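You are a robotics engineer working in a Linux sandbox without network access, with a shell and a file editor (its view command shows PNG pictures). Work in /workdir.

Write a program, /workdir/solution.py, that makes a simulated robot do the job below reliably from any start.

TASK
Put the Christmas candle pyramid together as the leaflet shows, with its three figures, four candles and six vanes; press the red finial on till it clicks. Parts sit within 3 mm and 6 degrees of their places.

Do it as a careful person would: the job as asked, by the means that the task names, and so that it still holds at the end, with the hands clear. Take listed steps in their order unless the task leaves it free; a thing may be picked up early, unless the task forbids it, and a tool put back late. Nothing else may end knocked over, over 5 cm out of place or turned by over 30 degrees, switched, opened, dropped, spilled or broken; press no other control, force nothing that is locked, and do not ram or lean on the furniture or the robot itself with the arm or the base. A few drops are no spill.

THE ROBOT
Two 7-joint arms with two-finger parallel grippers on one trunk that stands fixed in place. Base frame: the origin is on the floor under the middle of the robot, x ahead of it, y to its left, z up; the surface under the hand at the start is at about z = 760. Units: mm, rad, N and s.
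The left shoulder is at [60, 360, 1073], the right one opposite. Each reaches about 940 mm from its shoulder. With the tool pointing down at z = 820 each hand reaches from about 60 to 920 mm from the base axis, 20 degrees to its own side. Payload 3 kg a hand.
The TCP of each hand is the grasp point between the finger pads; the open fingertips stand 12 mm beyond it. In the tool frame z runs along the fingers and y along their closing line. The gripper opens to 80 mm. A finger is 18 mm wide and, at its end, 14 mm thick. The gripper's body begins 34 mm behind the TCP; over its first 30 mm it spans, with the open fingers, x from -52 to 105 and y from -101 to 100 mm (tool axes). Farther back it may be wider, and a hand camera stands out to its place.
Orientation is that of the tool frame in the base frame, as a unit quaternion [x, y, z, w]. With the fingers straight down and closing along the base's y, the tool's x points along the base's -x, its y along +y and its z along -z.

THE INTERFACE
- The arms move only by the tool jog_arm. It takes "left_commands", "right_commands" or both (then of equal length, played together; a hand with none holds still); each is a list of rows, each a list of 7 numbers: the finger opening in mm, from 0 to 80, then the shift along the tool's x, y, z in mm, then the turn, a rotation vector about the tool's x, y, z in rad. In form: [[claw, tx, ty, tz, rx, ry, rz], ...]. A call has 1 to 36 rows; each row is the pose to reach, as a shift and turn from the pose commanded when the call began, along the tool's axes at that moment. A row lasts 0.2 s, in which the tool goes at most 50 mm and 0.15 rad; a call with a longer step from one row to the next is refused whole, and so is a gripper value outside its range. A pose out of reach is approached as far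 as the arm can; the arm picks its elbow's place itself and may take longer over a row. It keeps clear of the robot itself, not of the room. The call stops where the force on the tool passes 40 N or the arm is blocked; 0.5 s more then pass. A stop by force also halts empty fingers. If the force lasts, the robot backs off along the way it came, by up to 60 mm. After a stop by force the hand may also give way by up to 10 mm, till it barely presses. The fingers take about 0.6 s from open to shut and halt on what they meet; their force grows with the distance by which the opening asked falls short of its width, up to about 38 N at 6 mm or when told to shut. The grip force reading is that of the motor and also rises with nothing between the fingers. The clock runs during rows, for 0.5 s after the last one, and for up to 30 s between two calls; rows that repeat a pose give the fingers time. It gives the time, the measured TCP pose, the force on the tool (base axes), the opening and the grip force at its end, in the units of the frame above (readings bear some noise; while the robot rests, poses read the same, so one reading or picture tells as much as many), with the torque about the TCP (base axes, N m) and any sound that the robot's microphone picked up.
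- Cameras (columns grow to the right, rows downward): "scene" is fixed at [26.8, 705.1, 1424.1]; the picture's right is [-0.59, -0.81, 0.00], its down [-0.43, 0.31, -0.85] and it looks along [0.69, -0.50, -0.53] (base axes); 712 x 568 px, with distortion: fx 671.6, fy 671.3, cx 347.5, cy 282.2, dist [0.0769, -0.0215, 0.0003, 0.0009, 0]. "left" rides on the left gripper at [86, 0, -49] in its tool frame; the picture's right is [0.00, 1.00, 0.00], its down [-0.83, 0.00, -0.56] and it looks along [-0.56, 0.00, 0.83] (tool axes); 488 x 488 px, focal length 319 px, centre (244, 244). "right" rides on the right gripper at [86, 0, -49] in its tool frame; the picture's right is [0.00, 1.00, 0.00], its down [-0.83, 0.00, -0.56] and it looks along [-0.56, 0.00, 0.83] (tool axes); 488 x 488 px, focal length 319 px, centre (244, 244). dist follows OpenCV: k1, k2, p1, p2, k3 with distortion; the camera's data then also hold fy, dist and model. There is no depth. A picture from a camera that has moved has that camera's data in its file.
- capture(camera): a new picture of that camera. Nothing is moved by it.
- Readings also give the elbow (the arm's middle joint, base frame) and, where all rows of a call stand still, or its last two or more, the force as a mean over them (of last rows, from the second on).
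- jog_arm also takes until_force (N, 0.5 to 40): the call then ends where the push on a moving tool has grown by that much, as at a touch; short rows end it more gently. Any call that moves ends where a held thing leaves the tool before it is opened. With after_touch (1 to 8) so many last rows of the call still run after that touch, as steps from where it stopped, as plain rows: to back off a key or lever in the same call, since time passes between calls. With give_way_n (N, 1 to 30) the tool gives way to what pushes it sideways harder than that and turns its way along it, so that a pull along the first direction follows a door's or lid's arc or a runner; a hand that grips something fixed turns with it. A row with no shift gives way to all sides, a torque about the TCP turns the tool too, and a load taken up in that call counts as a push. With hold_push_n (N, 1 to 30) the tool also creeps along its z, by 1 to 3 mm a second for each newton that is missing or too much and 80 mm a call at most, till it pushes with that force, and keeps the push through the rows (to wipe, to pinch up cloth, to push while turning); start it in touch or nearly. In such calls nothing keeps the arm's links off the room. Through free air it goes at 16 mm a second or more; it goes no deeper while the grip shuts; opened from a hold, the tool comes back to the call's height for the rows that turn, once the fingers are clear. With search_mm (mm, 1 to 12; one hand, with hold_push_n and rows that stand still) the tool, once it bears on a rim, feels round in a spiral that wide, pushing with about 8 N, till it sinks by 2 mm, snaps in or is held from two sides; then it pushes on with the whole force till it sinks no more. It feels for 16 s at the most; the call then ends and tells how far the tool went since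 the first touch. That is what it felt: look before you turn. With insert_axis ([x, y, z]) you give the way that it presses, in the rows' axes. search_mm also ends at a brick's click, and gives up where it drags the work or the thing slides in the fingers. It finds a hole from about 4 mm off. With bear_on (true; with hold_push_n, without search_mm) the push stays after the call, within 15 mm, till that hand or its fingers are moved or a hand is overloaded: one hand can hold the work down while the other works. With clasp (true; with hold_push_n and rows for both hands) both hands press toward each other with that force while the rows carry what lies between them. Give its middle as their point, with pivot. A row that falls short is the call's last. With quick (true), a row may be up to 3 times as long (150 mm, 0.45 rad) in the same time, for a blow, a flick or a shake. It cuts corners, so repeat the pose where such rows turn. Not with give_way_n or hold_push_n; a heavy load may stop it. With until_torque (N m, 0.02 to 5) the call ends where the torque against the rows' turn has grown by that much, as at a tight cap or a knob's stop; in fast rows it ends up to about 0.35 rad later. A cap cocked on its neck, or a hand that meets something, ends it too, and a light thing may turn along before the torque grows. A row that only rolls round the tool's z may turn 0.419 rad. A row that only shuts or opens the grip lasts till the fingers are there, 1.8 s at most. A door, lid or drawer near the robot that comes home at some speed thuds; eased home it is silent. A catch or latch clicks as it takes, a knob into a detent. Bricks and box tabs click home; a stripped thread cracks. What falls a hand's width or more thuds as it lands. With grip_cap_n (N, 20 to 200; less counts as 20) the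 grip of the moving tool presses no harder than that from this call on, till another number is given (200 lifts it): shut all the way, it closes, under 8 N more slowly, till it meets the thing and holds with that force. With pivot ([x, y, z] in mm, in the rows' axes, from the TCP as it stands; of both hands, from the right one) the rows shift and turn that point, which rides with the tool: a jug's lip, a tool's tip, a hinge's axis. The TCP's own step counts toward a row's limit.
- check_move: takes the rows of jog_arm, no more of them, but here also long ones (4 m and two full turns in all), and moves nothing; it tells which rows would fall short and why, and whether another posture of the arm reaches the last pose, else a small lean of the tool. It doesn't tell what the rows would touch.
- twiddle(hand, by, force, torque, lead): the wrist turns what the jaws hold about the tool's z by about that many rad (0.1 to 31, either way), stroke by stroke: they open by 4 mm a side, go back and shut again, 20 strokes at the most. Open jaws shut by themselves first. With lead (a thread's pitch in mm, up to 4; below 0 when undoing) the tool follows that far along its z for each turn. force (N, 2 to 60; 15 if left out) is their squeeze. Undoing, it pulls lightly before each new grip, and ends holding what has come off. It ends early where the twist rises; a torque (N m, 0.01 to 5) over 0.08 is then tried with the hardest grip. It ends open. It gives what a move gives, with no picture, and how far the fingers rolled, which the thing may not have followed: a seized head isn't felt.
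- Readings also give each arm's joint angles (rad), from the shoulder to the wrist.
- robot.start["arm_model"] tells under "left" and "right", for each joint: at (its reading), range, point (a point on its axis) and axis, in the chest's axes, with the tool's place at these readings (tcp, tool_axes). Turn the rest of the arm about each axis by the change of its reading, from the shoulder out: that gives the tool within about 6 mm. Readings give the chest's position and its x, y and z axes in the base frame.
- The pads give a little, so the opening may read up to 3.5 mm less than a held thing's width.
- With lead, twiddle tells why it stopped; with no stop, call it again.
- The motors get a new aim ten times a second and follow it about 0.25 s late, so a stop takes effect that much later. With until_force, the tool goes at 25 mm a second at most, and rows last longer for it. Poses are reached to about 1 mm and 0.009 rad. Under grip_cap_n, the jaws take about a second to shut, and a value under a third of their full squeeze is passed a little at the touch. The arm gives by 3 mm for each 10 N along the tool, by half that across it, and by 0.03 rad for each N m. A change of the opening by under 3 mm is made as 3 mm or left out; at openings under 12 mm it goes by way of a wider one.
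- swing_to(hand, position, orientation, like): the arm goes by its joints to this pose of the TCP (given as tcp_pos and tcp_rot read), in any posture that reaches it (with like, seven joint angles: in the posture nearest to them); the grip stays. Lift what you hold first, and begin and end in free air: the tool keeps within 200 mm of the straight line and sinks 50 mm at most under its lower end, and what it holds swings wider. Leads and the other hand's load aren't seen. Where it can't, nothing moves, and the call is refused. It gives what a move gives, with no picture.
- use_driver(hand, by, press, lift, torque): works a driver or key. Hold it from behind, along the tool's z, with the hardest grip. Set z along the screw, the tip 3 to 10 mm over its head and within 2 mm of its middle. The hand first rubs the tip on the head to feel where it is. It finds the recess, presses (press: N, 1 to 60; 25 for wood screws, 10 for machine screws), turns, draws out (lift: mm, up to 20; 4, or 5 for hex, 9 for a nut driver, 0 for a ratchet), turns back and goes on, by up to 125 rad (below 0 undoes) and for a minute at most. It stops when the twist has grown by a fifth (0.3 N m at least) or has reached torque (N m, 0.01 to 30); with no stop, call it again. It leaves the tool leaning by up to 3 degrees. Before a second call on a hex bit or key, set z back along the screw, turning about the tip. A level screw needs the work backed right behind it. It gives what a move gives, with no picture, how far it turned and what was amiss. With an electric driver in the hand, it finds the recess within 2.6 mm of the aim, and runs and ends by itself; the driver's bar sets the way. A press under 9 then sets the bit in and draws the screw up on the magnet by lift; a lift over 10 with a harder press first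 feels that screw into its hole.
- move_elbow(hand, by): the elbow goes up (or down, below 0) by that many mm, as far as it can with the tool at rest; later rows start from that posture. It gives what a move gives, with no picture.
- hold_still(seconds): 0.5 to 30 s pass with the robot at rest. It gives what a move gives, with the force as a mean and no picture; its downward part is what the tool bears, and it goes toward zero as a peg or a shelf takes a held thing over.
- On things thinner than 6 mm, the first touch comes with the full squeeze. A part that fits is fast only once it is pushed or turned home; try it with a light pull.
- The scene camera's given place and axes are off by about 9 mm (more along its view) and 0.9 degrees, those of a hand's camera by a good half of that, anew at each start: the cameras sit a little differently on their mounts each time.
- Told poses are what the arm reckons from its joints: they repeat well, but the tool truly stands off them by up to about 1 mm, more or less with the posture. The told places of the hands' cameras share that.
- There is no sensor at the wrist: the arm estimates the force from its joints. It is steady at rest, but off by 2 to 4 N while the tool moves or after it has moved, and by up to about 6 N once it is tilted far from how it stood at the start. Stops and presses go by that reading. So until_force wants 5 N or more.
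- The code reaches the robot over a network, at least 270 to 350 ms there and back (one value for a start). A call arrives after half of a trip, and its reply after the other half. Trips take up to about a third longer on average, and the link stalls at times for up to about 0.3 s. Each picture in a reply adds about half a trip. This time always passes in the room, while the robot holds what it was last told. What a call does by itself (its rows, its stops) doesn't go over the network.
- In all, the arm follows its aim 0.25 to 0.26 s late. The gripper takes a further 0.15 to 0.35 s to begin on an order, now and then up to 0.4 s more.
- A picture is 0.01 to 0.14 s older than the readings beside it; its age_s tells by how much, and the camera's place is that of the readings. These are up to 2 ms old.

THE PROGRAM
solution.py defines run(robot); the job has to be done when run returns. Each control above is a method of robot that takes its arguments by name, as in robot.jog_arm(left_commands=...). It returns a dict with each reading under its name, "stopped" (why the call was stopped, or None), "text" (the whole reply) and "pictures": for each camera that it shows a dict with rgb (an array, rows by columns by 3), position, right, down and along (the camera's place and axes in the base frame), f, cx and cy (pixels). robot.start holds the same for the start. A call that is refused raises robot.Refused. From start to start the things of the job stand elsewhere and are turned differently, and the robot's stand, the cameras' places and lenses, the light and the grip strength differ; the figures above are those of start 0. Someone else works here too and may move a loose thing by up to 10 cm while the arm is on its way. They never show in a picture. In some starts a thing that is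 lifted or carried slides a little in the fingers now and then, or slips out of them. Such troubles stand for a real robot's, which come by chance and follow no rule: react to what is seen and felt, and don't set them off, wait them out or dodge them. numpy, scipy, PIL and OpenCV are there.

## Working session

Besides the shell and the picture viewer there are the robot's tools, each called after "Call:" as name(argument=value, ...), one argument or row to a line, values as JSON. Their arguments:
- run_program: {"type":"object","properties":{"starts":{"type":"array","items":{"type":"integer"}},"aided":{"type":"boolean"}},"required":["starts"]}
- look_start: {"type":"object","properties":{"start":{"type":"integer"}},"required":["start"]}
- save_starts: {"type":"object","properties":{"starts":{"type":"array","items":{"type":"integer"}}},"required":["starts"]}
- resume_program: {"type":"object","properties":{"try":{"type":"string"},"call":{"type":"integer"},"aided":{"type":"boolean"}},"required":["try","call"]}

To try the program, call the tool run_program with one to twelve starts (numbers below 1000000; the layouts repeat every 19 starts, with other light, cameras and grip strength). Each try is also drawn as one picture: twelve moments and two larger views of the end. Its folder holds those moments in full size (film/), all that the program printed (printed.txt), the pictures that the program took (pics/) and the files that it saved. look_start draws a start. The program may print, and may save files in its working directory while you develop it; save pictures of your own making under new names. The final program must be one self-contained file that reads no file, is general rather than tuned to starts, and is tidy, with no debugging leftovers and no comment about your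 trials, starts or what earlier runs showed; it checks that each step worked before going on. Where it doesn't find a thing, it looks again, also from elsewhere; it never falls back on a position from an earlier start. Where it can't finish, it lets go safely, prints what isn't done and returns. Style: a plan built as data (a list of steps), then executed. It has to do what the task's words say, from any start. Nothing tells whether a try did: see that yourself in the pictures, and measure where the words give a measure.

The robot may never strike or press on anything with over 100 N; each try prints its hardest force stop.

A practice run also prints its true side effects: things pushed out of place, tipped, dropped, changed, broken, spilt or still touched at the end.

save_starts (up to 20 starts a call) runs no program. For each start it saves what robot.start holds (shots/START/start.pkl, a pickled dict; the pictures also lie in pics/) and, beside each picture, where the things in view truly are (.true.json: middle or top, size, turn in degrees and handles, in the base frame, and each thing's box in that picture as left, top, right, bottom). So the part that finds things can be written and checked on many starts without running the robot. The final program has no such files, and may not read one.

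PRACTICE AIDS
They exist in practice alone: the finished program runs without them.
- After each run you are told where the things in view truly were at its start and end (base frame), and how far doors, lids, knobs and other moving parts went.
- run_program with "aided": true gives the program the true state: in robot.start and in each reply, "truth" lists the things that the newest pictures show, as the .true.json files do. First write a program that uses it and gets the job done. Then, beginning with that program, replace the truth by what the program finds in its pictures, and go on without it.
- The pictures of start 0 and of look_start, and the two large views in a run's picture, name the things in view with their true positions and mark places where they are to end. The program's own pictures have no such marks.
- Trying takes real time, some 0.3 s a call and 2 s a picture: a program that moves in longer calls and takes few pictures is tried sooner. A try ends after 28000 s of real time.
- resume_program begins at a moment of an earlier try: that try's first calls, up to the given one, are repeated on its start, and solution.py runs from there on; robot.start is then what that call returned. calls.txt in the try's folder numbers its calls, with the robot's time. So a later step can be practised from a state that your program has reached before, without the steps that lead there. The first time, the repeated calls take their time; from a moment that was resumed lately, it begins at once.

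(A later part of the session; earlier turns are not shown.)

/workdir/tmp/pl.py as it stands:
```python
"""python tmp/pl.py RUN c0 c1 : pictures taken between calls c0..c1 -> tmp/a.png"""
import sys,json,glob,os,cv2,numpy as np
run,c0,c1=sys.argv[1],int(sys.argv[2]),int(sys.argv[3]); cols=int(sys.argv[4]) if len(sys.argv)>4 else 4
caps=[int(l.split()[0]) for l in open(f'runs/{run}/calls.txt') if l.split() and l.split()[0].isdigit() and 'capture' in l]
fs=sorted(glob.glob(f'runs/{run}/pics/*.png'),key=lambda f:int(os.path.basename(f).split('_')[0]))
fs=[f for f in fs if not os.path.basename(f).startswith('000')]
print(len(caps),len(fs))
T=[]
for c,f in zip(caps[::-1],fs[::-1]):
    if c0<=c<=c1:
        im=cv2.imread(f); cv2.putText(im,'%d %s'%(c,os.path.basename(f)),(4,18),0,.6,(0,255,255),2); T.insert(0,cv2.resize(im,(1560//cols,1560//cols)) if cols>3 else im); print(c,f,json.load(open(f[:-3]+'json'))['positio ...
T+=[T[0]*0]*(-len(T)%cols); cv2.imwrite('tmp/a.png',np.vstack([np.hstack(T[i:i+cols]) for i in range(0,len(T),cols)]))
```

```bash
cd /workdir && for s in 72 75; do echo "=== $s"; grep -n -E "PRINT|STOP|REFUSED|heard" runs/027_start$s/log.txt | cut -c1-200 | head -40; done
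```

```text
=== 72
193: 214   420s PRINT put a bear on the turntable: the bear is not where it was
225: 244   490s     l jog_arm 6 {'until_force': 6} tcp [600.4  -0.8 788.3] F [-0.3 -1.5  1.9] w 32.4 STOP stopped in row 6 (left hand): the force on the tool changed by as much as was asked; the comma
325: 352   681s     l jog_arm 7 {'until_force': 7} tcp [771.1 163.9 952.5] F [0.6 1.  0.7] w 27.1 STOP stopped in row 7 (left hand): the force on the tool changed by as much as was asked; the commande
326: 353   683s     l jog_arm 6 {'until_force': 10} tcp [770.  166.4 949.7] F [-0.2 -0.4  0.2] w 27.1 STOP stopped in row 4 (left hand): the force on the tool changed by as much as was asked; the comm
327: 353   683s PRINT put a beam on the base: the left hand was stopped: stopped in row 4 (left hand): the force on the tool changed by as much as was asked; the commanded pose now lies on the row's l
336: 361   700s PRINT put a beam on the base: the beam is not where it was
362: 389   758s     l jog_arm 5 {'until_force': 10} tcp [599.7  73.  776.8] F [-0.8  0.1 -0.1] w 44.2 STOP stopped in row 5 (left hand): the force on the tool changed by as much as was asked; the comm
600: 651  1237s PRINT put a vane on the hub: the vane sits 2.5 mm and 2 degrees off
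616: 665  1261s PRINT put a vane on the hub: the vane is not where it was
618: 668  1268s     r swing_to   tcp [ 791.5  100.8 1060.3] F [-0.2 -2.  -0.1] w 28.4 STOP stopped (left hand): the force on the tool passed its limit at 44 N (the readings are from after the stop); t
625: 669  1277s     r swing_to   tcp [ 500.7 -439.4 1078.5] F [ 0.2 -0.2  0.1] w 28.4  heard: thud, thud, thud, thud
628: 672  1288s     l jog_arm 32 {'until_force': 6} tcp [604.4  36.4 781.4] F [ 0.6 -0.5 -0.4] w 1.4 STOP stopped in row 30 (left hand): the force on the tool changed by as much as was asked; the comm
660: 708  1361s     r jog_arm 9  tcp [ 763.1  118.9 1014.4] F [ 0.  -2.6  0.2] w 28.4  heard: thud
662: 710  1361s PRINT put a vane on the hub: the vane is not where it was
728: 812  1630s PRINT put a vane on the hub: a vane was not found
771: 860  1757s   REFUSED swing_to was refused: it found no way there; nothing moved
772: 861  1757s   REFUSED swing_to was refused: it found no way there; nothing moved
792: 888  1803s     l jog_arm 9  tcp [629.6  54.4 966.7] F [ 2.5  1.6 -0.5] w 18.5  heard: thud
794: 890  1803s PRINT put a vane on the hub: the vane is not where it was
830: 925  1894s   REFUSED swing_to was refused: it found no way there; nothing moved
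847: 948  1936s PRINT put a vane on the hub: the vane is not where it was
876: 972  1993s   REFUSED swing_to was refused: it found no way there; nothing moved
895: 998  2040s PRINT put a vane on the hub: the vane is not where it was
932:1034  2114s     r jog_arm 10  tcp [ 701.9   89.1 1008.7] F [-1.7 -0.9 -0.1] w 18.4  heard: thud
934:1036  2114s PRINT put a vane on the hub: the vane is not where it was
995:1131  2381s PRINT put a vane on the hub: a vane was not found
1048:1218  2635s PRINT put a vane on the hub: a vane was not found
1049:1218  2635s PRINT FAILED at step 14 Trouble('it could not put a vane on the hub')
1050:1218  2635s PRINT calls 1218 sim 2634.6 real 3627 cpu 682 MB 432
=== 75
577: 637  1100s PRINT put a vane on the hub: the vane lies otherwise than planned for
617: 672  1164s PRINT put a vane on the hub: the vane is not where it was
629: 682  1191s     r swing_to   tcp [590.8 -66.1 903.8] F [ 1.1 -0.7 -0.5] w 0.0 STOP stopped (right hand): the held thing left the tool; the commanded pose is now the measured one
630: 682  1191s PRINT put a vane on the hub: the vane is not where it was
667: 721  1270s PRINT put a finial on the spindle: the finial is not where it was
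733: 799  1394s     l jog_arm 9 {'until_force': 30} tcp [774.4  20.8 986.2] F [-0.8 -0.6  2.9] w 17.8 STOP stopped in row 8 (left hand): the force on the tool passed its limit at 40 N (the readings ar
751: 822  1424s     l jog_arm 9 {'until_force': 30} tcp [776.4  20.6 986.1] F [-1.  -0.3  4.4] w 17.8 STOP stopped in row 9 (left hand): the force on the tool passed its limit at 42 N (the readings ar
755: 824  1428s PRINT put a finial on the spindle: the finial stopped 1.5 mm short
776: 851  1470s     l jog_arm 9 {'until_force': 30} tcp [778.6  18.7 985.5] F [-2.  -1.5  4.2] w 17.7 STOP stopped in row 7 (left hand): the force on the tool passed its limit at 40 N (the readings ar
825: 884  1549s PRINT put a candle on the base: the candle cannot be picked up as it seems to lie
832: 889  1578s PRINT put a candle on the base: the candle cannot be picked up as it seems to lie
840: 895  1608s PRINT put a candle on the base: the candle cannot be picked up as it seems to lie
848: 901  1639s PRINT put a candle on the base: the candle cannot be picked up as it seems to lie
856: 907  1672s PRINT put a candle on the base: the candle cannot be picked up as it seems to lie
864: 913  1703s PRINT put a candle on the base: the candle cannot be picked up as it seems to lie
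872: 919  1735s PRINT put a candle on the base: the candle cannot be picked up as it seems to lie
880: 925  1768s PRINT put a candle on the base: the candle cannot be picked up as it seems to lie
888: 931  1800s PRINT put a candle on the base: the candle cannot be picked up as it seems to lie
889: 931  1800s PRINT FAILED at step 21 Trouble('it could not put a candle on the base')
890: 931  1800s PRINT calls 931 sim 1799.8 real 3046 cpu 415 MB 364
```

```bash
cd /workdir && awk '$1>=630 && $1<=672' runs/027_start72/log.txt | cut -c1-210; python tmp/pl.py 027_start72 644 667 >/dev/null
```

```text
 630  1206s     l swing_to   tcp [ 810.7  221.3 1063.5] F [-1.1  1.2 -0.6] w 28.7 
 631  1207s     l swing_to   tcp [810.7 221.3 993.8] F [0.3 0.8 1. ] w 28.7 
 633  1207s   track vane  0.75 n2 in hand [-0.07  0.07  1.02  0.33 -0.13  0.44] on host [-16.65  26.85  82.11   0.3    0.08 119.91]
 634  1211s     r jog_arm 12 {'until_force': 10} tcp [799.7 129.9 987.7] F [ 1.1 -0.9  0.4] w 11.4 
 636  1211s   track vane  0.79 n2 in hand [-0.25  0.03  1.31  0.19  0.07  0.32] on host [-14.01  26.49  34.48  -0.2   -0.06 119.82]
 637  1214s     r jog_arm 5 {'until_force': 10} tcp [798.8 130.8 988.4] F [ 0.9 -2.1 -0.1] w 11.4 
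 639  1214s   track vane  0.79 n2 in hand [-0.21  0.05  1.27  0.2   0.01  0.29] on host [-15.24  25.75  35.37   0.02  -0.2  120.5 ]
 640  1218s     r jog_arm 11 {'until_force': 7} tcp [798.2 131.2 968.5] F [-0.6 -1.6  2.3] w 11.4 
 642  1218s   track vane  0.8 n2 in hand [-0.27  0.08  1.3   0.25  0.17  0.29] on host [-14.84  25.7   16.4    1.44  -0.41 119.78]
 643  1222s     r jog_arm 9  tcp [ 760.8  113.8 1015.2] F [ 0.5 -2.2  0.2] w 28.4 
 645  1222s   track vane  0.59 n12 [797.92 131.07 951.46] yaw 22.7 tilt 1.1 on host [-15.52  26.35  14.04  -0.56   0.83 120.09]
 646  1227s     l swing_to   tcp [ 799.8  187.2 1011. ] F [ 0.1  0.2 -1.2] w 28.7 
 647  1230s     l swing_to   tcp [ 817.9  197.3 1053.6] F [-0.1  0.3 -1.2] w 28.7 
 649  1234s     l swing_to   tcp [ 746.3  426.8 1130.4] F [ 0.9 -1.5 -0.8] w 28.7 
 650  1237s     l swing_to   tcp [ 798.8  207.2 1003.8] F [0.5 1.2 0.2] w 28.7 
 651  1237s   track vane  0.72 n2 [799.23 130.48 952.58] yaw 24.0 tilt 1.6
 651  1237s PRINT put a vane on the hub: the vane sits 2.5 mm and 2 degrees off
 651  1237s choose vane cost 4.1 [799.23 130.48 952.58] yaw 24.0 tilt 1.6 l[w2 o18 at [58  3 13] lean 60 az 113]  -> l[w2 o18 at [58  3 13] lean 60 az 112]
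 652  1242s     r swing_to   tcp [ 499.9 -440.7 1079.3] F [ 1.9 -1.2 -0.8] w 28.4 
 653  1243s     l jog_arm 1  tcp [ 798.8  207.2 1003.9] F [-0.7  1.1  0.4] w 17.8 
 654  1245s     l swing_to   tcp [832.  203.9 992.5] F [-1.3  1.3  0.3] w 17.8 
 655  1245s   track vane  0.62 n3 [799.34 130.13 954.32] yaw 24.1 tilt 3.0
 656  1248s     l jog_arm 5  tcp [844.9 174.1 974.3] F [-0.3  0.7  0.7] w 17.8 
 657  1248s   track vane  0.63 n3 [798.74 131.17 954.87] yaw 24.4 tilt 2.7
 658  1250s     l jog_arm 5 {'until_force': 10} tcp [851.6 157.9 965. ] F [-0.7  0.8  0.5] w 17.8 
 659  1252s     l jog_arm 1  tcp [851.4 157.9 964.7] F [-0.7  0.8  0.5] w 1.4 
 660  1255s     l jog_arm 11  tcp [ 851.3  157.2 1033.5] F [ 1.  -0.3  0.3] w 1.4 
 661  1255s   track vane  0.51 n13 in hand [ 0.24  0.29 -0.72 -0.56 -0.31 -0.99]
 661  1255s choose vane cost 1.5 [ 799.04  130.59 1022.94] yaw 24.8 tilt 2.2 inhand  -> l[w2 o18 at [58  2 13] lean 60 az 112]
 662  1258s     l swing_to   tcp [ 851.   154.6 1032.3] F [ 1.6 -0.5 -1.2] w 1.4 
 663  1261s     r swing_to   tcp [ 755.9   77.3 1029.3] F [ -9.5 -13.2   2. ] w 29.5 
 665  1261s   track vane LOST 0.29 n12 in hand [ 0.24  0.29 -0.72 -0.56 -0.31 -0.99] on host [-25.43  28.33  81.69   1.17   0.04 119.78]
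 665  1261s PRINT put a vane on the hub: the vane is not where it was
 666  1265s     r swing_to   tcp [ 796.2   96.7 1076.2] F [-0.1 -3.   0.6] w 28.4 
 668  1268s     r swing_to   tcp [ 791.5  100.8 1060.3] F [-0.2 -2.  -0.1] w 28.4 STOP stopped (left hand): the force on the tool passed its limit at 44 N (the readings are from after the stop); the commanded p
 668  1268s choose NONE ['[ 801.52  140.48 1019.12] yaw 22.3 tilt 1.0']
 668  1268s choose NONE ['[ 801.52  140.48 1019.12] yaw 22.3 tilt 1.0']
 668  1268s choose vane cost 6.0 [ 801.52  140.48 1019.12] yaw 22.3 tilt 1.0 inhand => r[w33 o49 at [ 0 -9  2] lean 112 az 248] -> r[w33 o49 at [ 0 -9  2] lean 8 az 270]
 668  1268s choose vane cost 6.0 [ 801.52  140.48 1019.12] yaw 22.3 tilt 1.0 inhand => r[w33 o49 at [ 2 -9  2] lean 53 az 310] -> r[w33 o49 at [ 2 -9  2] lean 2 az 225]
 668  1268s choose vane cost 6.0 [ 801.52  140.48 1019.12] yaw 22.3 tilt 1.0 inhand => r[w33 o49 at [ 2 -9  2] lean 53 az 310] -> r[w33 o49 at [ 2 -9  2] lean 2 az 270]
 668  1268s choose vane cost 6.1 [ 801.52  140.48 1019.12] yaw 22.3 tilt 1.0 inhand => r[w33 o49 at [ 0 -9  2] lean 112 az 248] -> r[w33 o49 at [ 0 -9  2] lean 8 az 270]
 669  1277s     r swing_to   tcp [ 500.7 -439.4 1078.5] F [ 0.2 -0.2  0.1] w 28.4  heard: thud, thud, thud, thud
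 670  1279s     l swing_to   tcp [ 654.3   87.6 1042.6] F [ 0.7 -1.  -1.3] w 1.4 
 671  1281s     l swing_to   tcp [603.8  35.7 889.3] F [-0.4  0.5 -0.2] w 1.4 
 672  1288s     l jog_arm 32 {'until_force': 6} tcp [604.4  36.4 781.4] F [ 0.6 -0.5 -0.4] w 1.4 STOP stopped in row 30 (left hand): the force on the tool changed by as much as was asked; the commanded pose now
```

View /workdir/tmp/a.png

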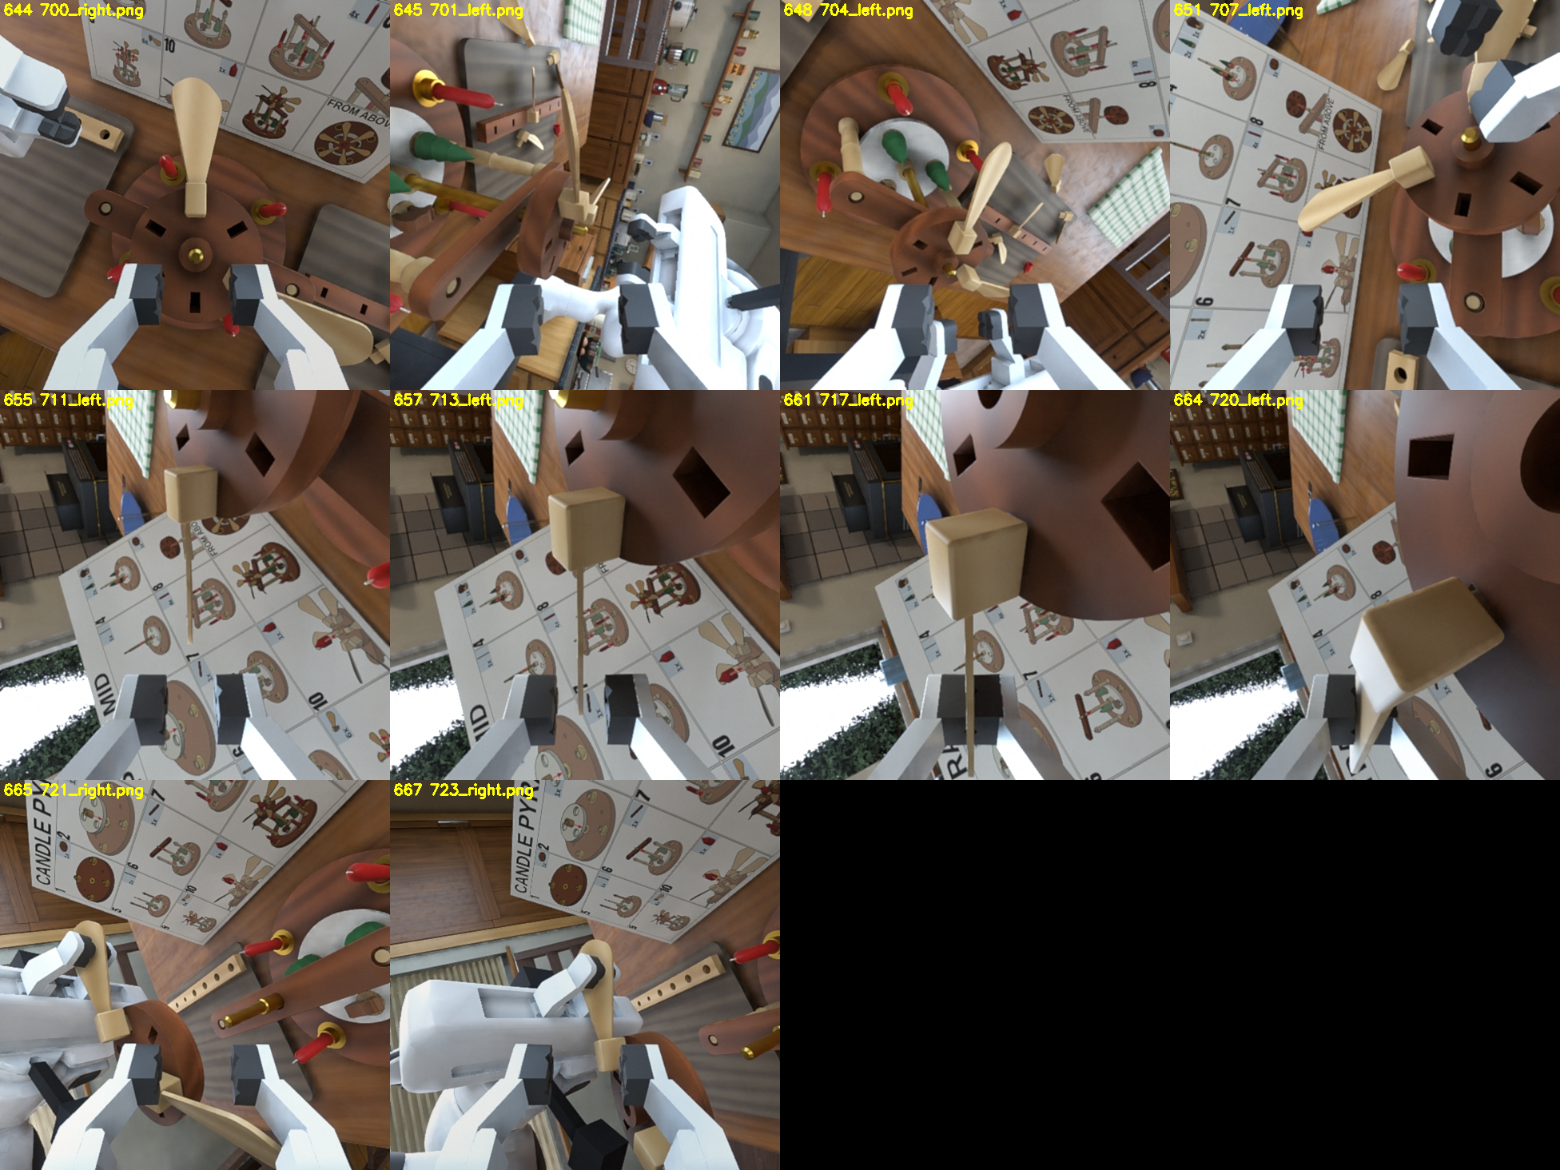

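```bash
cd /workdir && awk '$1>=776 && $1<=884' runs/027_start75/log.txt | cut -c1-200; python tmp/pl.py 027_start75 786 824 5 >/dev/null
```

```text
 776  1356s     l jog_arm 9 {'until_force': 30} tcp [771.8  23.6 987.5] F [1.2 0.4 9. ] w 17.8 
 777  1358s     l jog_arm 7 {'until_force': 30} tcp [772.6  23.9 985.8] F [-0.9  0.1 17.3] w 17.8 
 778  1361s     l jog_arm 8 {'until_force': 30} tcp [772.6  23.1 985.6] F [ 0.9 -1.  23.4] w 17.8 
 779  1363s     l jog_arm 9 {'until_force': 30} tcp [773.4  22.1 985.2] F [-0.9 -1.5 32.5] w 17.8 
 780  1366s     l jog_arm 9  tcp [773.6  22.2 986.2] F [ 1.  -0.9  1.2] w 17.8 
 780  1366s PRESS False
 781  1369s     l jog_arm 10 {'until_force': 10} tcp [ 771.4   24.1 1002.6] F [-0.1 -0.5 -0.4] w 17.8 
 783  1369s   track finial  0.73 n12 in hand [-1.53 -0.08 -3.76 -0.26  1.03  1.68] on host [ -0.41   0.5  216.86  -0.91  -0.02  53.89]
 784  1374s     l jog_arm 4 {'until_force': 10} tcp [770.4  23.4 996.7] F [ 1.3 -1.  -1.8] w 17.8 
 786  1374s   track finial  0.74 n2 in hand [-1.74 -0.09 -3.67 -0.19  1.43  1.62] on host [  0.34  -0.13 211.31  -0.69   0.5   55.43]
 787  1376s     l jog_arm 4 {'until_force': 10} tcp [769.7  23.6 996.9] F [ 0.6  1.  -1.4] w 17.8 
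 789  1376s   track finial  0.75 n2 in hand [-1.78 -0.08 -3.72 -0.22  2.28  1.6 ] on host [ -0.02  -0.81 211.24  -0.33   0.89  54.63]
 790  1379s     l jog_arm 4 {'until_force': 10} tcp [770.2  23.5 997.2] F [ 0.8  1.1 -0.7] w 17.8 
 792  1379s   track finial  0.76 n2 in hand [-1.93 -0.08 -3.63 -0.24  2.29  1.39] on host [  0.14   0.27 211.41  -0.12  -0.21  55.4 ]
 793  1383s     l jog_arm 10 {'until_force': 7} tcp [770.7  23.7 985.9] F [ 1.1 -0.4  4.7] w 17.8 
 795  1383s   track finial  0.72 n2 in hand [-2.12 -0.09 -3.55 -0.38  2.9   1.46] on host [ -0.39   0.65 200.15  -0.4    0.32  54.89]
 796  1387s     l jog_arm 9 {'until_force': 30} tcp [771.6  22.8 985.8] F [ 0.8  2.  12.8] w 17.8 
 797  1389s     l jog_arm 7 {'until_force': 30} tcp [772.5  22.1 985.7] F [ 1.  -0.7 22.4] w 17.8 
 798  1392s     l jog_arm 8 {'until_force': 30} tcp [772.6  21.5 985.3] F [ 0.9 -0.4 29.9] w 17.8 
 799  1394s     l jog_arm 9 {'until_force': 30} tcp [774.4  20.8 986.2] F [-0.8 -0.6  2.9] w 17.8 STOP stopped in row 8 (left hand): the force on the tool passed its limit at 40 N (the readings are fr
 800  1395s     l jog_arm 1  tcp [774.   21.5 986.1] F [-1.5 -0.6  2. ] w 17.8 
 800  1395s PRESS False
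 801  1398s     l jog_arm 9 {'until_force': 10} tcp [769.7  23.7 995.6] F [-0.2 -0.9 -0.8] w 17.8 
 803  1398s   track finial  0.76 n2 in hand [-1.77 -0.06 -3.76 -0.26  2.6   1.61] on host [ -0.14  -3.16 209.62   0.83  -0.28  54.21]
 804  1401s     l jog_arm 5 {'until_force': 10} tcp [772.7  23.7 995.4] F [ 0.9 -0.4 -2. ] w 17.8 
 806  1401s   track finial  0.74 n2 in hand [-1.99 -0.08 -3.63 -0.23  2.82  1.66] on host [ -0.31  -0.06 209.41   0.12   0.2   54.93]
 807  1404s     l jog_arm 4 {'until_force': 10} tcp [772.5  23.8 996.5] F [ 0.7 -1.8 -2. ] w 17.8 
 809  1404s   track finial  0.74 n2 in hand [-1.96 -0.08 -3.62 -0.24  2.73  1.78] on host [ -0.41  -0.18 210.34   0.21   0.18  55.31]
 810  1407s     l jog_arm 4 {'until_force': 10} tcp [772.6  24.2 996.2] F [-0.4 -2.  -2.4] w 17.8 
 812  1407s   track finial  0.74 n2 in hand [-1.8  -0.08 -3.69 -0.25  2.35  1.63] on host [ -0.74  -0.19 210.08   0.1   -0.34  54.92]
 813  1410s     l jog_arm 4 {'until_force': 10} tcp [773.4  23.3 996. ] F [ 1.5 -0.6 -0.1] w 17.8 
 815  1410s   track finial  0.74 n2 in hand [-1.76 -0.11 -3.63 -0.23  1.9   1.56] on host [ -0.32   0.45 210.12   0.11  -0.33  54.97]
 816  1414s     l jog_arm 10 {'until_force': 7} tcp [773.2  22.9 985.9] F [-0.4 -0.7  4.8] w 17.8 
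 818  1414s   track finial  0.74 n2 in hand [-1.93 -0.08 -3.6  -0.35  2.38  1.51] on host [ -0.38   0.86 200.11  -0.37   0.48  55.31]
 819  1417s     l jog_arm 9 {'until_force': 30} tcp [773.9  22.1 985.8] F [ 0.2  0.2 14.3] w 17.8 
 820  1420s     l jog_arm 7 {'until_force': 30} tcp [774.6  22.  985.7] F [-1.1 -0.2 21.8] w 17.8 
 821  1422s     l jog_arm 8 {'until_force': 30} tcp [774.5  21.8 985.5] F [-1.3 -3.7 30.7] w 17.8 
 822  1424s     l jog_arm 9 {'until_force': 30} tcp [776.4  20.6 986.1] F [-1.  -0.3  4.4] w 17.8 STOP stopped in row 9 (left hand): the force on the tool passed its limit at 42 N (the readings are fr
 823  1426s     l jog_arm 1  tcp [776.5  20.8 986.1] F [-0.8 -0.3  4.3] w 17.8 
 823  1426s PRESS False
 824  1428s     l jog_arm 10  tcp [ 771.8   22.8 1036.4] F [-0.5 -0.9 -1.7] w 17.8 
 824  1428s PRINT put a finial on the spindle: the finial stopped 1.5 mm short
 824  1428s choose finial cost 3.1 [ 771.14   21.95 1015.11] yaw -41.4 tilt 3.3 inhand  -> l[w19 o35 at [-2  0 21] lean 12 az 206]
 825  1432s     r swing_to   tcp [ 500.7 -439.2 1078.9] F [ 1.4  0.8 -0.5] w 34.0 
 826  1435s     l swing_to   tcp [ 771.2   20.4 1033.4] F [-1.3 -0.2 -0.6] w 17.8 
 827  1440s     r swing_to   tcp [723.3 -75.7 994.8] F [ 0.1 -1.8  1.4] w 34.0 
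 829  1440s   track finial  0.79 n2 in hand [-1.46 -0.06 -4.05 -0.24  1.83  1.88] on host [  0.75  -1.62 248.35   0.81  -0.88 122.11]
 830  1444s     l jog_arm 10 {'until_force': 10} tcp [773.2  21.  997.6] F [-0.3  0.3  0.5] w 17.8 
 832  1444s   track finial  0.74 n2 in hand [-1.83 -0.11 -3.73 -0.45  2.2   1.83] on host [ -0.62  -0.31 211.83   0.19   0.11 122.62]
 833  1447s     l jog_arm 4 {'until_force': 10} tcp [773.4  20.  997.4] F [ 0.4 -1.  -2. ] w 17.8 
 835  1447s   track finial  0.73 n2 in hand [-1.82 -0.09 -3.79 -0.38  2.66  1.82] on host [  0.58  -1.6  211.6   -0.76  -0.2  123.41]
 836  1450s     l jog_arm 4 {'until_force': 10} tcp [775.2  20.1 996.9] F [ 0.6 -1.1 -2. ] w 17.8 
 838  1450s   track finial  0.74 n2 in hand [-1.04  0.24 -4.11  0.68  0.25  1.78] on host [ -0.93  -0.88 210.94   1.73  -3.45 121.84]
 839  1453s     l jog_arm 5 {'until_force': 10} tcp [777.4  19.  997. ] F [-0.8 -1.1 -1.9] w 17.8 
 841  1453s   track finial  0.73 n2 in hand [-1.02  0.27 -3.98  0.88 -0.35  2.05] on host [ -0.1    0.29 211.35   0.74  -0.76 121.95]
 842  1456s     l jog_arm 4 {'until_force': 10} tcp [777.5  19.1 997.2] F [-1.3 -0.3 -0.2] w 17.8 
 844  1456s   track finial  0.71 n2 in hand [-1.35  0.3  -3.76  0.96 -0.06  2.07] on host [ -0.05   0.08 211.53  -0.46  -0.09 122.23]
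 845  1460s     l jog_arm 10 {'until_force': 7} tcp [776.7  18.9 986.1] F [ 1.5 -1.2  5.1] w 17.8 
 847  1460s   track finial  0.7 n2 in hand [-1.6   0.27 -3.66  1.05  1.19  2.11] on host [  0.08   0.61 200.11  -2.07   0.73 121.86]
 848  1463s     l jog_arm 9 {'until_force': 30} tcp [776.9  18.3 985.5] F [-0.8 -1.8 14.7] w 17.8 
 849  1466s     l jog_arm 7 {'until_force': 30} tcp [777.2  18.8 985.3] F [ 1.  -1.3 23.4] w 17.8 
 850  1468s     l jog_arm 8 {'until_force': 30} tcp [777.8  18.  985.2] F [-0.1 -1.9 33.1] w 17.8 
 851  1470s     l jog_arm 9 {'until_force': 30} tcp [778.6  18.7 985.5] F [-2.  -1.5  4.2] w 17.7 STOP stopped in row 7 (left hand): the force on the tool passed its limit at 40 N (the readings are fr
 852  1471s     l jog_arm 1  tcp [777.8  18.7 985.6] F [-0.5 -0.5  4.5] w 17.7 
 852  1471s PRESS True
 853  1475s     l jog_arm 8  tcp [ 766.5   13.2 1036.3] F [ 1.  -0.8 -0.8] w 34.7 
 855  1475s   track finial  0.72 n12 [771.98  21.95 964.31] yaw -99.6 tilt 0.5 on host [ -0.38  -0.99 199.1    0.39   0.38  -2.74]
 855  1475s CHECKPOINT 16 call 855 real 2490
 856  1482s     r swing_to   tcp [ 500.3 -439.9 1079.3] F [ 2.3 -0.9  1.6] w 34.0 
 857  1485s     l swing_to   tcp [ 557.9   77.9 1124.1] F [ 1.1 -2.4 -1.5] w 34.7 
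 858  1487s     l swing_to   tcp [718.7 195.5 908.8] F [-1.1 -1.1 -0.9] w 34.7 
 860  1491s     l swing_to   tcp [ 670.4   74.3 1133. ] F [ 0.  -1.6 -2. ] w 34.7 
 862  1493s     l swing_to   tcp [ 500.6  440.5 1080. ] F [ 0.2 -1.3 -2.2] w 34.7 
 863  1496s     r swing_to   tcp [ 710.4 -136.   927.9] F [ 0.5 -1.7  2.2] w 34.0 
 865  1499s     r swing_to   tcp [ 721.8  -77.9 1129. ] F [ 0.4 -3.6  1.5] w 34.0 
 866  1499s   track turntable  0.7 n9 [771.25  21.57 782.29] yaw -91.4 tilt 0.2 on host [ -0.29  39.95  -5.34  -0.45   0.34 120.3 ]
 866  1499s   track hub  0.74 n3 [771.66  22.16 938.31] yaw -93.9 tilt 0.2 on host [-29.33   0.38 -19.12  -1.03  -3.46  -1.07]
 866  1499s   track vane  0.74 n2 [769.37  -8.12 955.65] yaw -92.8 tilt 3.5
 866  1499s   track vane  0.69 n3 [796.92   6.09 954.75] yaw -34.6 tilt 2.4
 866  1499s   track vane  0.77 n2 [744.32   8.5  955.13] yaw -152.3 tilt 2.6
 866  1499s   track vane  0.71 n2 [798.36  35.44 955.31] yaw 27.1 tilt 3.4
 866  1499s   track vane  0.76 n2 [774.03  52.2  955.22] yaw 87.0 tilt 3.1
 866  1499s   track vane  0.75 n2 [746.39  38.74 955.45] yaw 147.2 tilt 3.2
 866  1499s   track candle  0.71 n3 [836.92 -43.9  778.64] yaw -50.4 tilt 0.9
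 866  1499s   track candle LOST 0.17 n3 [702.6  -45.72 779.89] yaw -134.8 tilt 1.1
 867  1512s     r swing_to   tcp [ 687.3 -121.3  899.1] F [ 1.3  0.3 -0.3] w 34.0 
 869  1515s     r swing_to   tcp [ 487.6 -150.2  912.6] F [1.8 0.3 0.2] w 34.0 
 870  1518s     r swing_to   tcp [617.   -6.4 875.6] F [ 0.4 -2.7  2.1] w 34.0 
 871  1518s   track candle LOST 0.1 n3 [702.6  -45.72 779.89] yaw -134.8 tilt 1.1
 872  1522s     r swing_to   tcp [584.5  13.9 922.4] F [ 1.5 -0.7  2. ] w 34.0 
 874  1526s     r swing_to   tcp [ 598.2 -100.8 1033. ] F [1.5 0.7 2.5] w 34.0 
 875  1528s     r swing_to   tcp [ 706.2 -148.2  946.5] F [ 0.9 -0.8 -0.2] w 34.0 
 877  1533s     r swing_to   tcp [ 574.1 -151.5  881.4] F [ 0.6 -0.3 -0.4] w 34.0 
 878  1533s seek candle [('0.99', [738, 62, 800], 90)]
 878  1533s   track candle  0.72 n3 [836.38  88.6  778.91] yaw 47.7 tilt 0.5
 878  1533s   track candle  0.71 n2 [703.98  87.74 779.53] yaw 134.8 tilt 0.3
 878  1533s   track spruce  0.73 n2 [792.02  55.97 787.31] yaw 148.0 tilt 0.4
 878  1533s   track spruce  0.73 n2 [790.62 -13.03 786.53] yaw 30.2 tilt 0.3
 878  1533s   track bear  0.66 n3 [730.45  22.69 787.12] yaw -92.1 tilt 1.7
 878  1533s CHECKPOINT 17 call 878 real 2572
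 878  1533s CHECKPOINT 18 call 878 real 2572
 878  1533s CHECKPOINT 19 call 878 real 2572
 878  1533s CHECKPOINT 20 call 878 real 2572
 879  1541s     r swing_to   tcp [ 784.7 -128.7  863.3] F [-0.9 -1.   0.9] w 34.0 
 881  1545s     r swing_to   tcp [ 656.3 -104.2 1057.2] F [ 0.1 -2.   2.3] w 34.0 
 882  1548s     r swing_to   tcp [ 833.  -110.4  938. ] F [-0.1 -1.3  0.5] w 34.0 
 883  1549s     r swing_to   tcp [ 832.7 -110.2  868.3] F [ 1.  -1.   2.2] w 34.0 
 884  1549s   track candle  0.77 n2 [836.4  -44.18 779.35] yaw -49.9 tilt 0.3
 884  1549s CHECKPOINT 21 call 884 real 2584
 884  1549s choose NONE ['[748.7   21.75 800.27] yaw -164.9 tilt 90.1']
 884  1549s choose_any None
 884  1549s PRINT put a candle on the base: the candle cannot be picked up as it seems to lie
```

View /workdir/tmp/a.png

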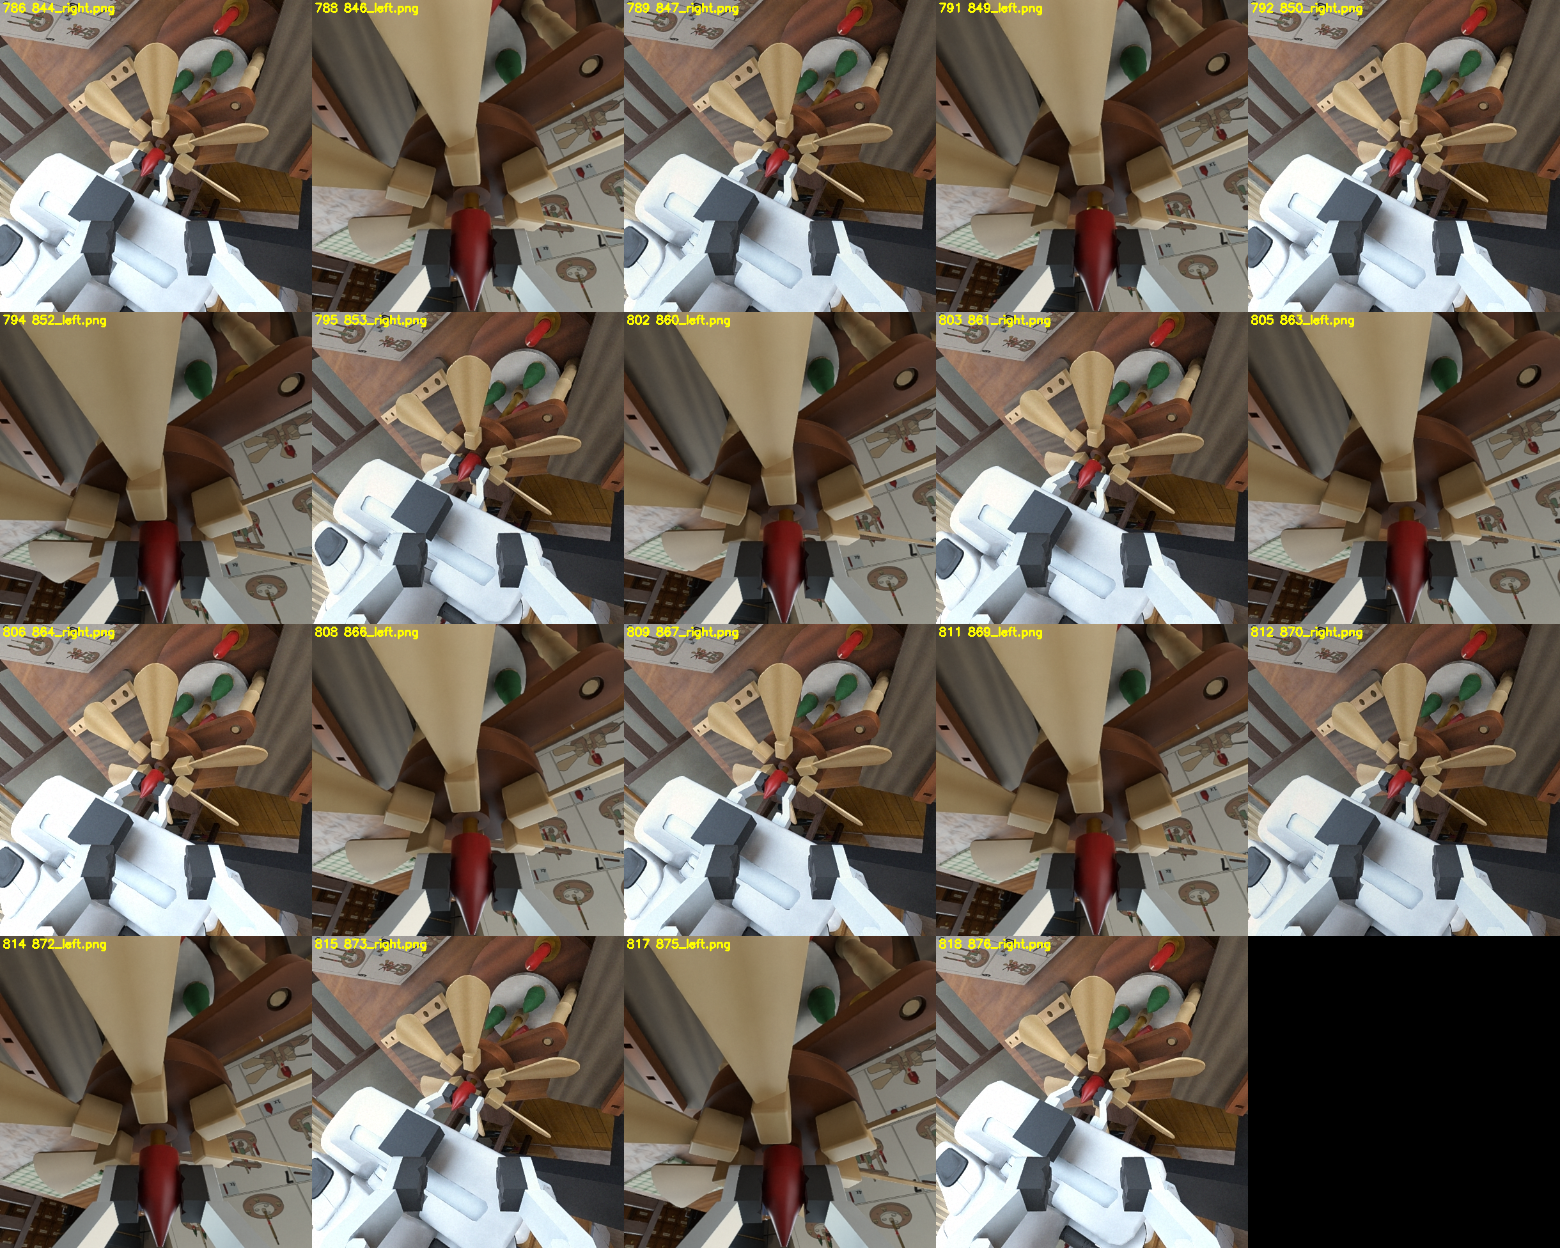

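```bash
cd /workdir && for s in 69 71 73 74 77 80; do echo "== $s"; grep -B7 "PRESS" runs/027_start$s/log.txt | grep -v "^--" | cut -c1-175;  grep "choose finial" runs/027_start$s/log.txt | tail -1 | cut -c1-200; grep -A3 PRESS runs/027_start$s/log.txt | grep track; done; awk '$1>=740 && $1<=776' runs/027_start75/log.txt | cut -c1-200
```

```text
== 69
 806  1447s   track finial  0.76 n2 in hand [ 1.26  0.08 -0.28  0.43 -1.44  0.45] on host [  0.19  -0.4  210.97   0.75  -0.92 114.94]
 807  1450s     l jog_arm 4 {'until_force': 10} tcp [ 771.4   69.6 1001.5] F [-0.6 -0.6 -1.3] w 17.6 
 809  1450s   track finial  0.77 n2 in hand [ 1.26  0.09 -0.34  0.43 -1.33  0.51] on host [  0.11   0.33 211.46  -0.14  -0.15 114.54]
 810  1454s     l jog_arm 10 {'until_force': 7} tcp [771.7  69.6 990. ] F [-0.2  0.3  3. ] w 17.6 
 812  1454s   track finial  0.84 n2 in hand [ 1.25  0.07 -0.45  0.34 -0.18  0.74] on host [  0.32  -0.04 200.24  -1.15   0.36 115.19]
 813  1458s     l jog_arm 9 {'until_force': 30} tcp [772.4  69.1 989. ] F [-1.5  0.2 12.8] w 17.6  heard: snap
 814  1460s     l jog_arm 4  tcp [771.9  68.8 989.1] F [-0.9 -0.2  1.6] w 17.6 
 814  1460s PRESS True
 789  1424s choose finial cost 0.9 [ 637.83 -175.62  878.46] yaw -59.5 tilt 39.6 inhand  -> l[w19 o35 at [ 0  0 25] lean 10 az 198]
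 817  1463s   track finial  0.75 n2 [770.71  69.78 964.22] yaw -94.5 tilt 0.1 on host [ -0.04   0.12 198.82   0.13  -0.     0.79]
== 71
 759  1515s   track finial  0.7 n12 in hand [-0.45 -0.1   1.09  0.26  2.6   1.37] on host [ -0.22   0.25 211.06  -0.57   1.27  64.36]
 760  1520s     l jog_arm 4 {'until_force': 10} tcp [ 768.9  120.2 1003.1] F [-0.5  0.  -0.1] w 18.0 
 762  1520s   track finial  0.71 n2 in hand [-0.42 -0.11  1.09  0.21  2.34  1.63] on host [  0.1    0.09 211.56   0.4   -0.19  64.27]
 763  1525s     l jog_arm 10 {'until_force': 7} tcp [769.4 120.3 991.7] F [-0.3  0.2  5.6] w 18.0 
 765  1525s   track finial  0.7 n3 in hand [-0.31 -0.13  0.99  0.4   2.62  2.63] on host [ -0.13   0.18 200.16  -0.1    0.25  63.33]
 766  1529s     l jog_arm 9 {'until_force': 30} tcp [769.6 119.7 990.1] F [-0.5 -0.5 15.6] w 18.0  heard: snap
 767  1531s     l jog_arm 4  tcp [769.1 119.7 990.2] F [-0.2  0.8  4.4] w 18.0 
 767  1531s PRESS True
 745  1493s choose finial cost 0.8 [ 638.72 -175.57  878.89] yaw -59.0 tilt 29.7 inhand  -> l[w19 o35 at [-1  0 26] lean 11 az 149]
 770  1534s   track finial  0.7 n8 [770.6  119.97 964.97] yaw -95.2 tilt 0.4 on host [ -0.09   0.06 199.92  -0.29  -0.27   0.86]
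== 73
 726  1324s     l jog_arm 10 {'until_force': 10} tcp [ 768.    21.6 1002.8] F [0.1 1.9 1.2] w 18.0 
 728  1324s   track finial  0.81 n2 in hand [-1.4  -0.34  0.65 -2.31  1.93  0.64] on host [  0.29  -0.12 212.34   0.51  -0.1   54.94]
 729  1328s     l jog_arm 10 {'until_force': 7} tcp [768.4  21.6 990.4] F [-0.1  1.5  4.6] w 18.0 
 731  1328s   track finial  0.8 n2 in hand [-1.07 -0.38  0.58 -2.45  1.24  0.5 ] on host [  0.09   0.09 200.07   0.46  -0.73  55.17]
 732  1332s     l jog_arm 10 {'until_force': 30} tcp [769.4  20.8 989.6] F [ 0.5  1.4 14.1] w 18.0 
 733  1334s     l jog_arm 7 {'until_force': 30} tcp [770.2  20.6 987.3] F [ 0.5  1.6 20.3] w 18.0  heard: snap
 734  1336s     l jog_arm 5  tcp [770.   21.5 987.4] F [0.5 2.7 2.3] w 18.0 
 734  1336s PRESS True
 720  1310s choose finial cost 1.0 [ 641.27 -185.56  872.83] yaw 8.7 tilt 68.2 inhand  -> l[w19 o35 at [-2  0 25] lean 12 az 144]
 737  1339s   track finial  0.76 n2 [770.79  20.06 964.75] yaw -83.1 tilt 0.1 on host [  0.03   0.08 198.94  -0.08  -0.23   0.54]
== 74
 777  1371s     l jog_arm 4 {'until_force': 10} tcp [ 768.1  120.8 1002. ] F [0.6 0.4 2.1] w 17.8 
 779  1371s   track finial  0.81 n2 in hand [-0.04  0.27  0.44  2.6   0.15 -0.29] on host [ -0.31   0.01 211.71   0.28   0.11  59.09]
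 780  1375s     l jog_arm 10 {'until_force': 7} tcp [768.1 120.5 990.2] F [1.3 0.8 4.4] w 17.8 
 782  1375s   track finial  0.8 n2 in hand [-0.02  0.18  0.44  2.24 -1.03  0.02] on host [  0.37   0.31 200.25   0.96  -0.8   59.68]
 783  1379s     l jog_arm 9 {'until_force': 30} tcp [769.1 120.1 989.2] F [ 0.9  0.7 14.2] w 17.6 
 784  1381s     l jog_arm 6 {'until_force': 30} tcp [769.4 119.4 987.2] F [ 1.2 -1.2 22.3] w 17.8  heard: snap
 785  1383s     l jog_arm 5  tcp [768.3 119.2 987.2] F [ 1.  -0.4  3.7] w 17.8 
 785  1383s PRESS True
 762  1349s choose finial cost 1.1 [ 648.43 -170.94  865.14] yaw -72.2 tilt 49.4 inhand  -> l[w19 o35 at [-3  0 25] lean 21 az 151]
 788  1385s   track finial  0.78 n2 [770.7  119.71 964.38] yaw -97.9 tilt 0.4 on host [ -0.1   -0.05 199.07   0.18   0.24  -0.11]
== 77
 753  1321s     l jog_arm 4 {'until_force': 10} tcp [ 768.9  -27.8 1000.2] F [-0.3 -1.1 -0.3] w 17.9 
 755  1321s   track finial  0.82 n2 in hand [-0.57 -0.04 -0.15 -0.04 -0.14  0.32] on host [ -0.14   0.3  211.63   0.16   0.14  54.83]
 756  1325s     l jog_arm 10 {'until_force': 7} tcp [768.5 -28.2 989.1] F [-0.8 -2.2  3.6] w 17.9 
 758  1325s   track finial  0.79 n2 in hand [-0.55 -0.01 -0.09 -0.08 -0.22  0.23] on host [ -0.19   0.34 200.23   0.33  -0.2   54.76]
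 759  1329s     l jog_arm 9 {'until_force': 30} tcp [769.  -28.9 988.4] F [-0.1 -3.1 13.2] w 17.9 
 760  1331s     l jog_arm 7 {'until_force': 30} tcp [769.9 -29.  986.8] F [-0.6 -1.9 18.4] w 17.9  heard: snap
 761  1333s     l jog_arm 5  tcp [769.6 -28.9 986.9] F [-2.1 -0.5  0.3] w 17.9 
 761  1333s PRESS True
 738  1294s choose finial cost 1.0 [640.81 182.87 874.93] yaw -127.3 tilt 96.9 inhand  -> l[w19 o35 at [-3  0 24] lean 20 az 146]
 764  1336s   track finial  0.72 n2 [769.59 -31.29 964.15] yaw -90.0 tilt 0.2 on host [  0.02  -0.07 198.98  -0.08  -0.23  -0.21]
== 80
 718  1374s     l jog_arm 4 {'until_force': 10} tcp [ 768.5   20.8 1001. ] F [ 0.1  1.5 -1.2] w 17.6 
 720  1374s   track finial  0.79 n2 in hand [ 0.18 -0.09  0.4  -0.4   1.28  1.01] on host [ -0.18   0.4  211.06   0.04   0.12  54.54]
 721  1379s     l jog_arm 10 {'until_force': 7} tcp [768.5  20.2 990.3] F [-0.1  2.3  1.9] w 17.6 
 723  1379s   track finial  0.74 n2 in hand [-0.14 -0.08  0.46 -0.35  1.72  1.  ] on host [ -0.17   0.49 200.15  -0.24   0.3   55.2 ]
 724  1383s     l jog_arm 10 {'until_force': 30} tcp [768.9  19.8 989.6] F [-0.4  1.5 12.2] w 17.6 
 725  1385s     l jog_arm 7 {'until_force': 30} tcp [769.3  19.3 987.7] F [-0.2  2.  17.8] w 17.6  heard: snap
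 726  1387s     l jog_arm 5  tcp [768.6  19.6 987.9] F [-0.5  2.8 -0.2] w 17.6 
 726  1387s PRESS True
 698  1341s choose finial cost 0.9 [649.31 165.06 867.72] yaw -172.4 tilt 64.9 inhand  -> l[w19 o35 at [-2  0 25] lean 19 az 146]
 729  1390s   track finial  0.74 n2 [769.76  19.82 964.29] yaw -91.0 tilt 0.1 on host [ -0.04   0.15 198.94   0.05  -0.15  -0.25]
 740  1304s   track finial  0.76 n2 in hand [-0.14  0.04 -0.3   0.03  0.05  0.05]
 740  1304s choose finial cost 5.6 [ 610.01 -524.1   795.46] yaw 113.3 tilt 90.4 inhand => l[w19 o35 at [-1  0 25] lean 50 az 140] -> l[w19 o35 at [-1  0 25] lean 10 az 142]
 741  1308s     r swing_to   tcp [ 651.4 -347.7  880.7] F [ 1.1 -0.8  1.3] w 17.0 
 742  1311s     r swing_to   tcp [ 639.7 -178.8  880. ] F [ 1.1 -0.5  2. ] w 17.0 
 743  1314s     l swing_to   tcp [ 593.7 -141.5  999.9] F [ 1.   1.6 -1. ] w 22.4 
 744  1315s     l swing_to   tcp [ 594.4 -141.4  929.1] F [ 0.9  0.1 -1.1] w 22.4 
 746  1315s   track finial  0.8 n2 in hand [-0.3   0.03 -0.22 -0.02  0.12  0.34]
 747  1318s     l jog_arm 4  tcp [ 610.  -154.2  911.5] F [ 0.7 -1.3 -2. ] w 34.4 
 748  1318s   track finial  0.79 n2 in hand [-0.29 -0.01 -0.23 -0.27  0.14  0.26]
 749  1321s     l jog_arm 5 {'until_force': 10} tcp [ 623.2 -164.3  897. ] F [-1.6 -0.2 -1.5] w 34.4 
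 750  1322s     l jog_arm 1  tcp [ 623.  -164.5  897.2] F [-1.1  1.1 -1.6] w 17.8 
 751  1325s     r jog_arm 8  tcp [ 669.1 -203.4  911.7] F [ 1.  -0.3 -0.2] w 34.0 
 752  1325s   track finial  0.71 n2 in hand [ 0.13  0.03  0.69 -0.92 -0.51  0.06]
 752  1325s choose finial cost 1.0 [ 636.85 -176.58  878.52] yaw -39.7 tilt 40.7 inhand  -> l[w19 o35 at [-1  0 26] lean 10 az 132]
 753  1328s     l swing_to   tcp [ 473.  -164.7 1087.8] F [-0.9 -1.1 -0.1] w 17.8 
 754  1331s     l swing_to   tcp [ 771.3   22.2 1038. ] F [-1.3 -1.6  0.5] w 17.8 
 755  1333s     r swing_to   tcp [ 801.1  -73.  1090. ] F [ 1.9 -2.9  1.1] w 34.0 
 757  1333s   track finial  0.78 n2 in hand [-0.79 -0.02  1.08 -0.6   0.72  0.1 ] on host [  1.92  -0.24 247.63  -0.72   0.95  55.12]
 758  1337s     l jog_arm 10 {'until_force': 10} tcp [ 771.3   24.1 1002.9] F [ 0.8 -0.5 -1.8] w 17.8 
 760  1337s   track finial  0.72 n2 in hand [-0.96 -0.02  1.24 -0.51  0.8   0.57] on host [  0.45   0.37 212.01  -0.     0.16  55.11]
 761  1340s     l jog_arm 4 {'until_force': 10} tcp [ 770.8   25.  1002.5] F [-1.1 -0.7 -1.9] w 17.8 
 763  1340s   track finial  0.7 n2 in hand [-0.93  0.02  1.16 -0.55  1.33  0.93] on host [ -0.97  -0.58 211.86  -0.14   0.65  54.77]
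 764  1343s     l jog_arm 4 {'until_force': 10} tcp [ 771.3   24.6 1002.2] F [ 1.3 -0.5 -1.8] w 17.7 
 766  1343s   track finial  0.74 n2 in hand [-1.14  0.03  1.23 -0.42  1.78  1.32] on host [ -0.32   0.18 211.53  -0.16   0.18  54.39]
 767  1346s     l jog_arm 4 {'until_force': 10} tcp [ 770.5   23.9 1001.5] F [ 0.3 -0.7 -1.8] w 17.7 
 769  1346s   track finial  0.74 n2 in hand [-0.94  0.03  1.15 -0.42  1.37  1.34] on host [  0.4   -0.36 211.22   0.25  -0.66  55.4 ]
 770  1348s     l jog_arm 4 {'until_force': 10} tcp [ 771.1   24.3 1002.3] F [ 0.8 -1.   0.3] w 17.8 
 772  1348s   track finial  0.73 n2 in hand [-1.   -0.    1.19 -0.45  1.52  1.26] on host [ -0.11  -0.15 211.5    0.01  -0.1   55.11]
 773  1352s     l jog_arm 10 {'until_force': 7} tcp [771.   24.4 991. ] F [ 0.1 -0.6  2.9] w 17.8 
 775  1352s   track finial  0.71 n2 in hand [-0.87 -0.02  1.21 -0.49  0.66  1.01] on host [ -0.21   0.05 200.28   0.57  -0.94  55.33]
 776  1356s     l jog_arm 9 {'until_force': 30} tcp [771.8  23.6 987.5] F [1.2 0.4 9. ] w 17.8 
```

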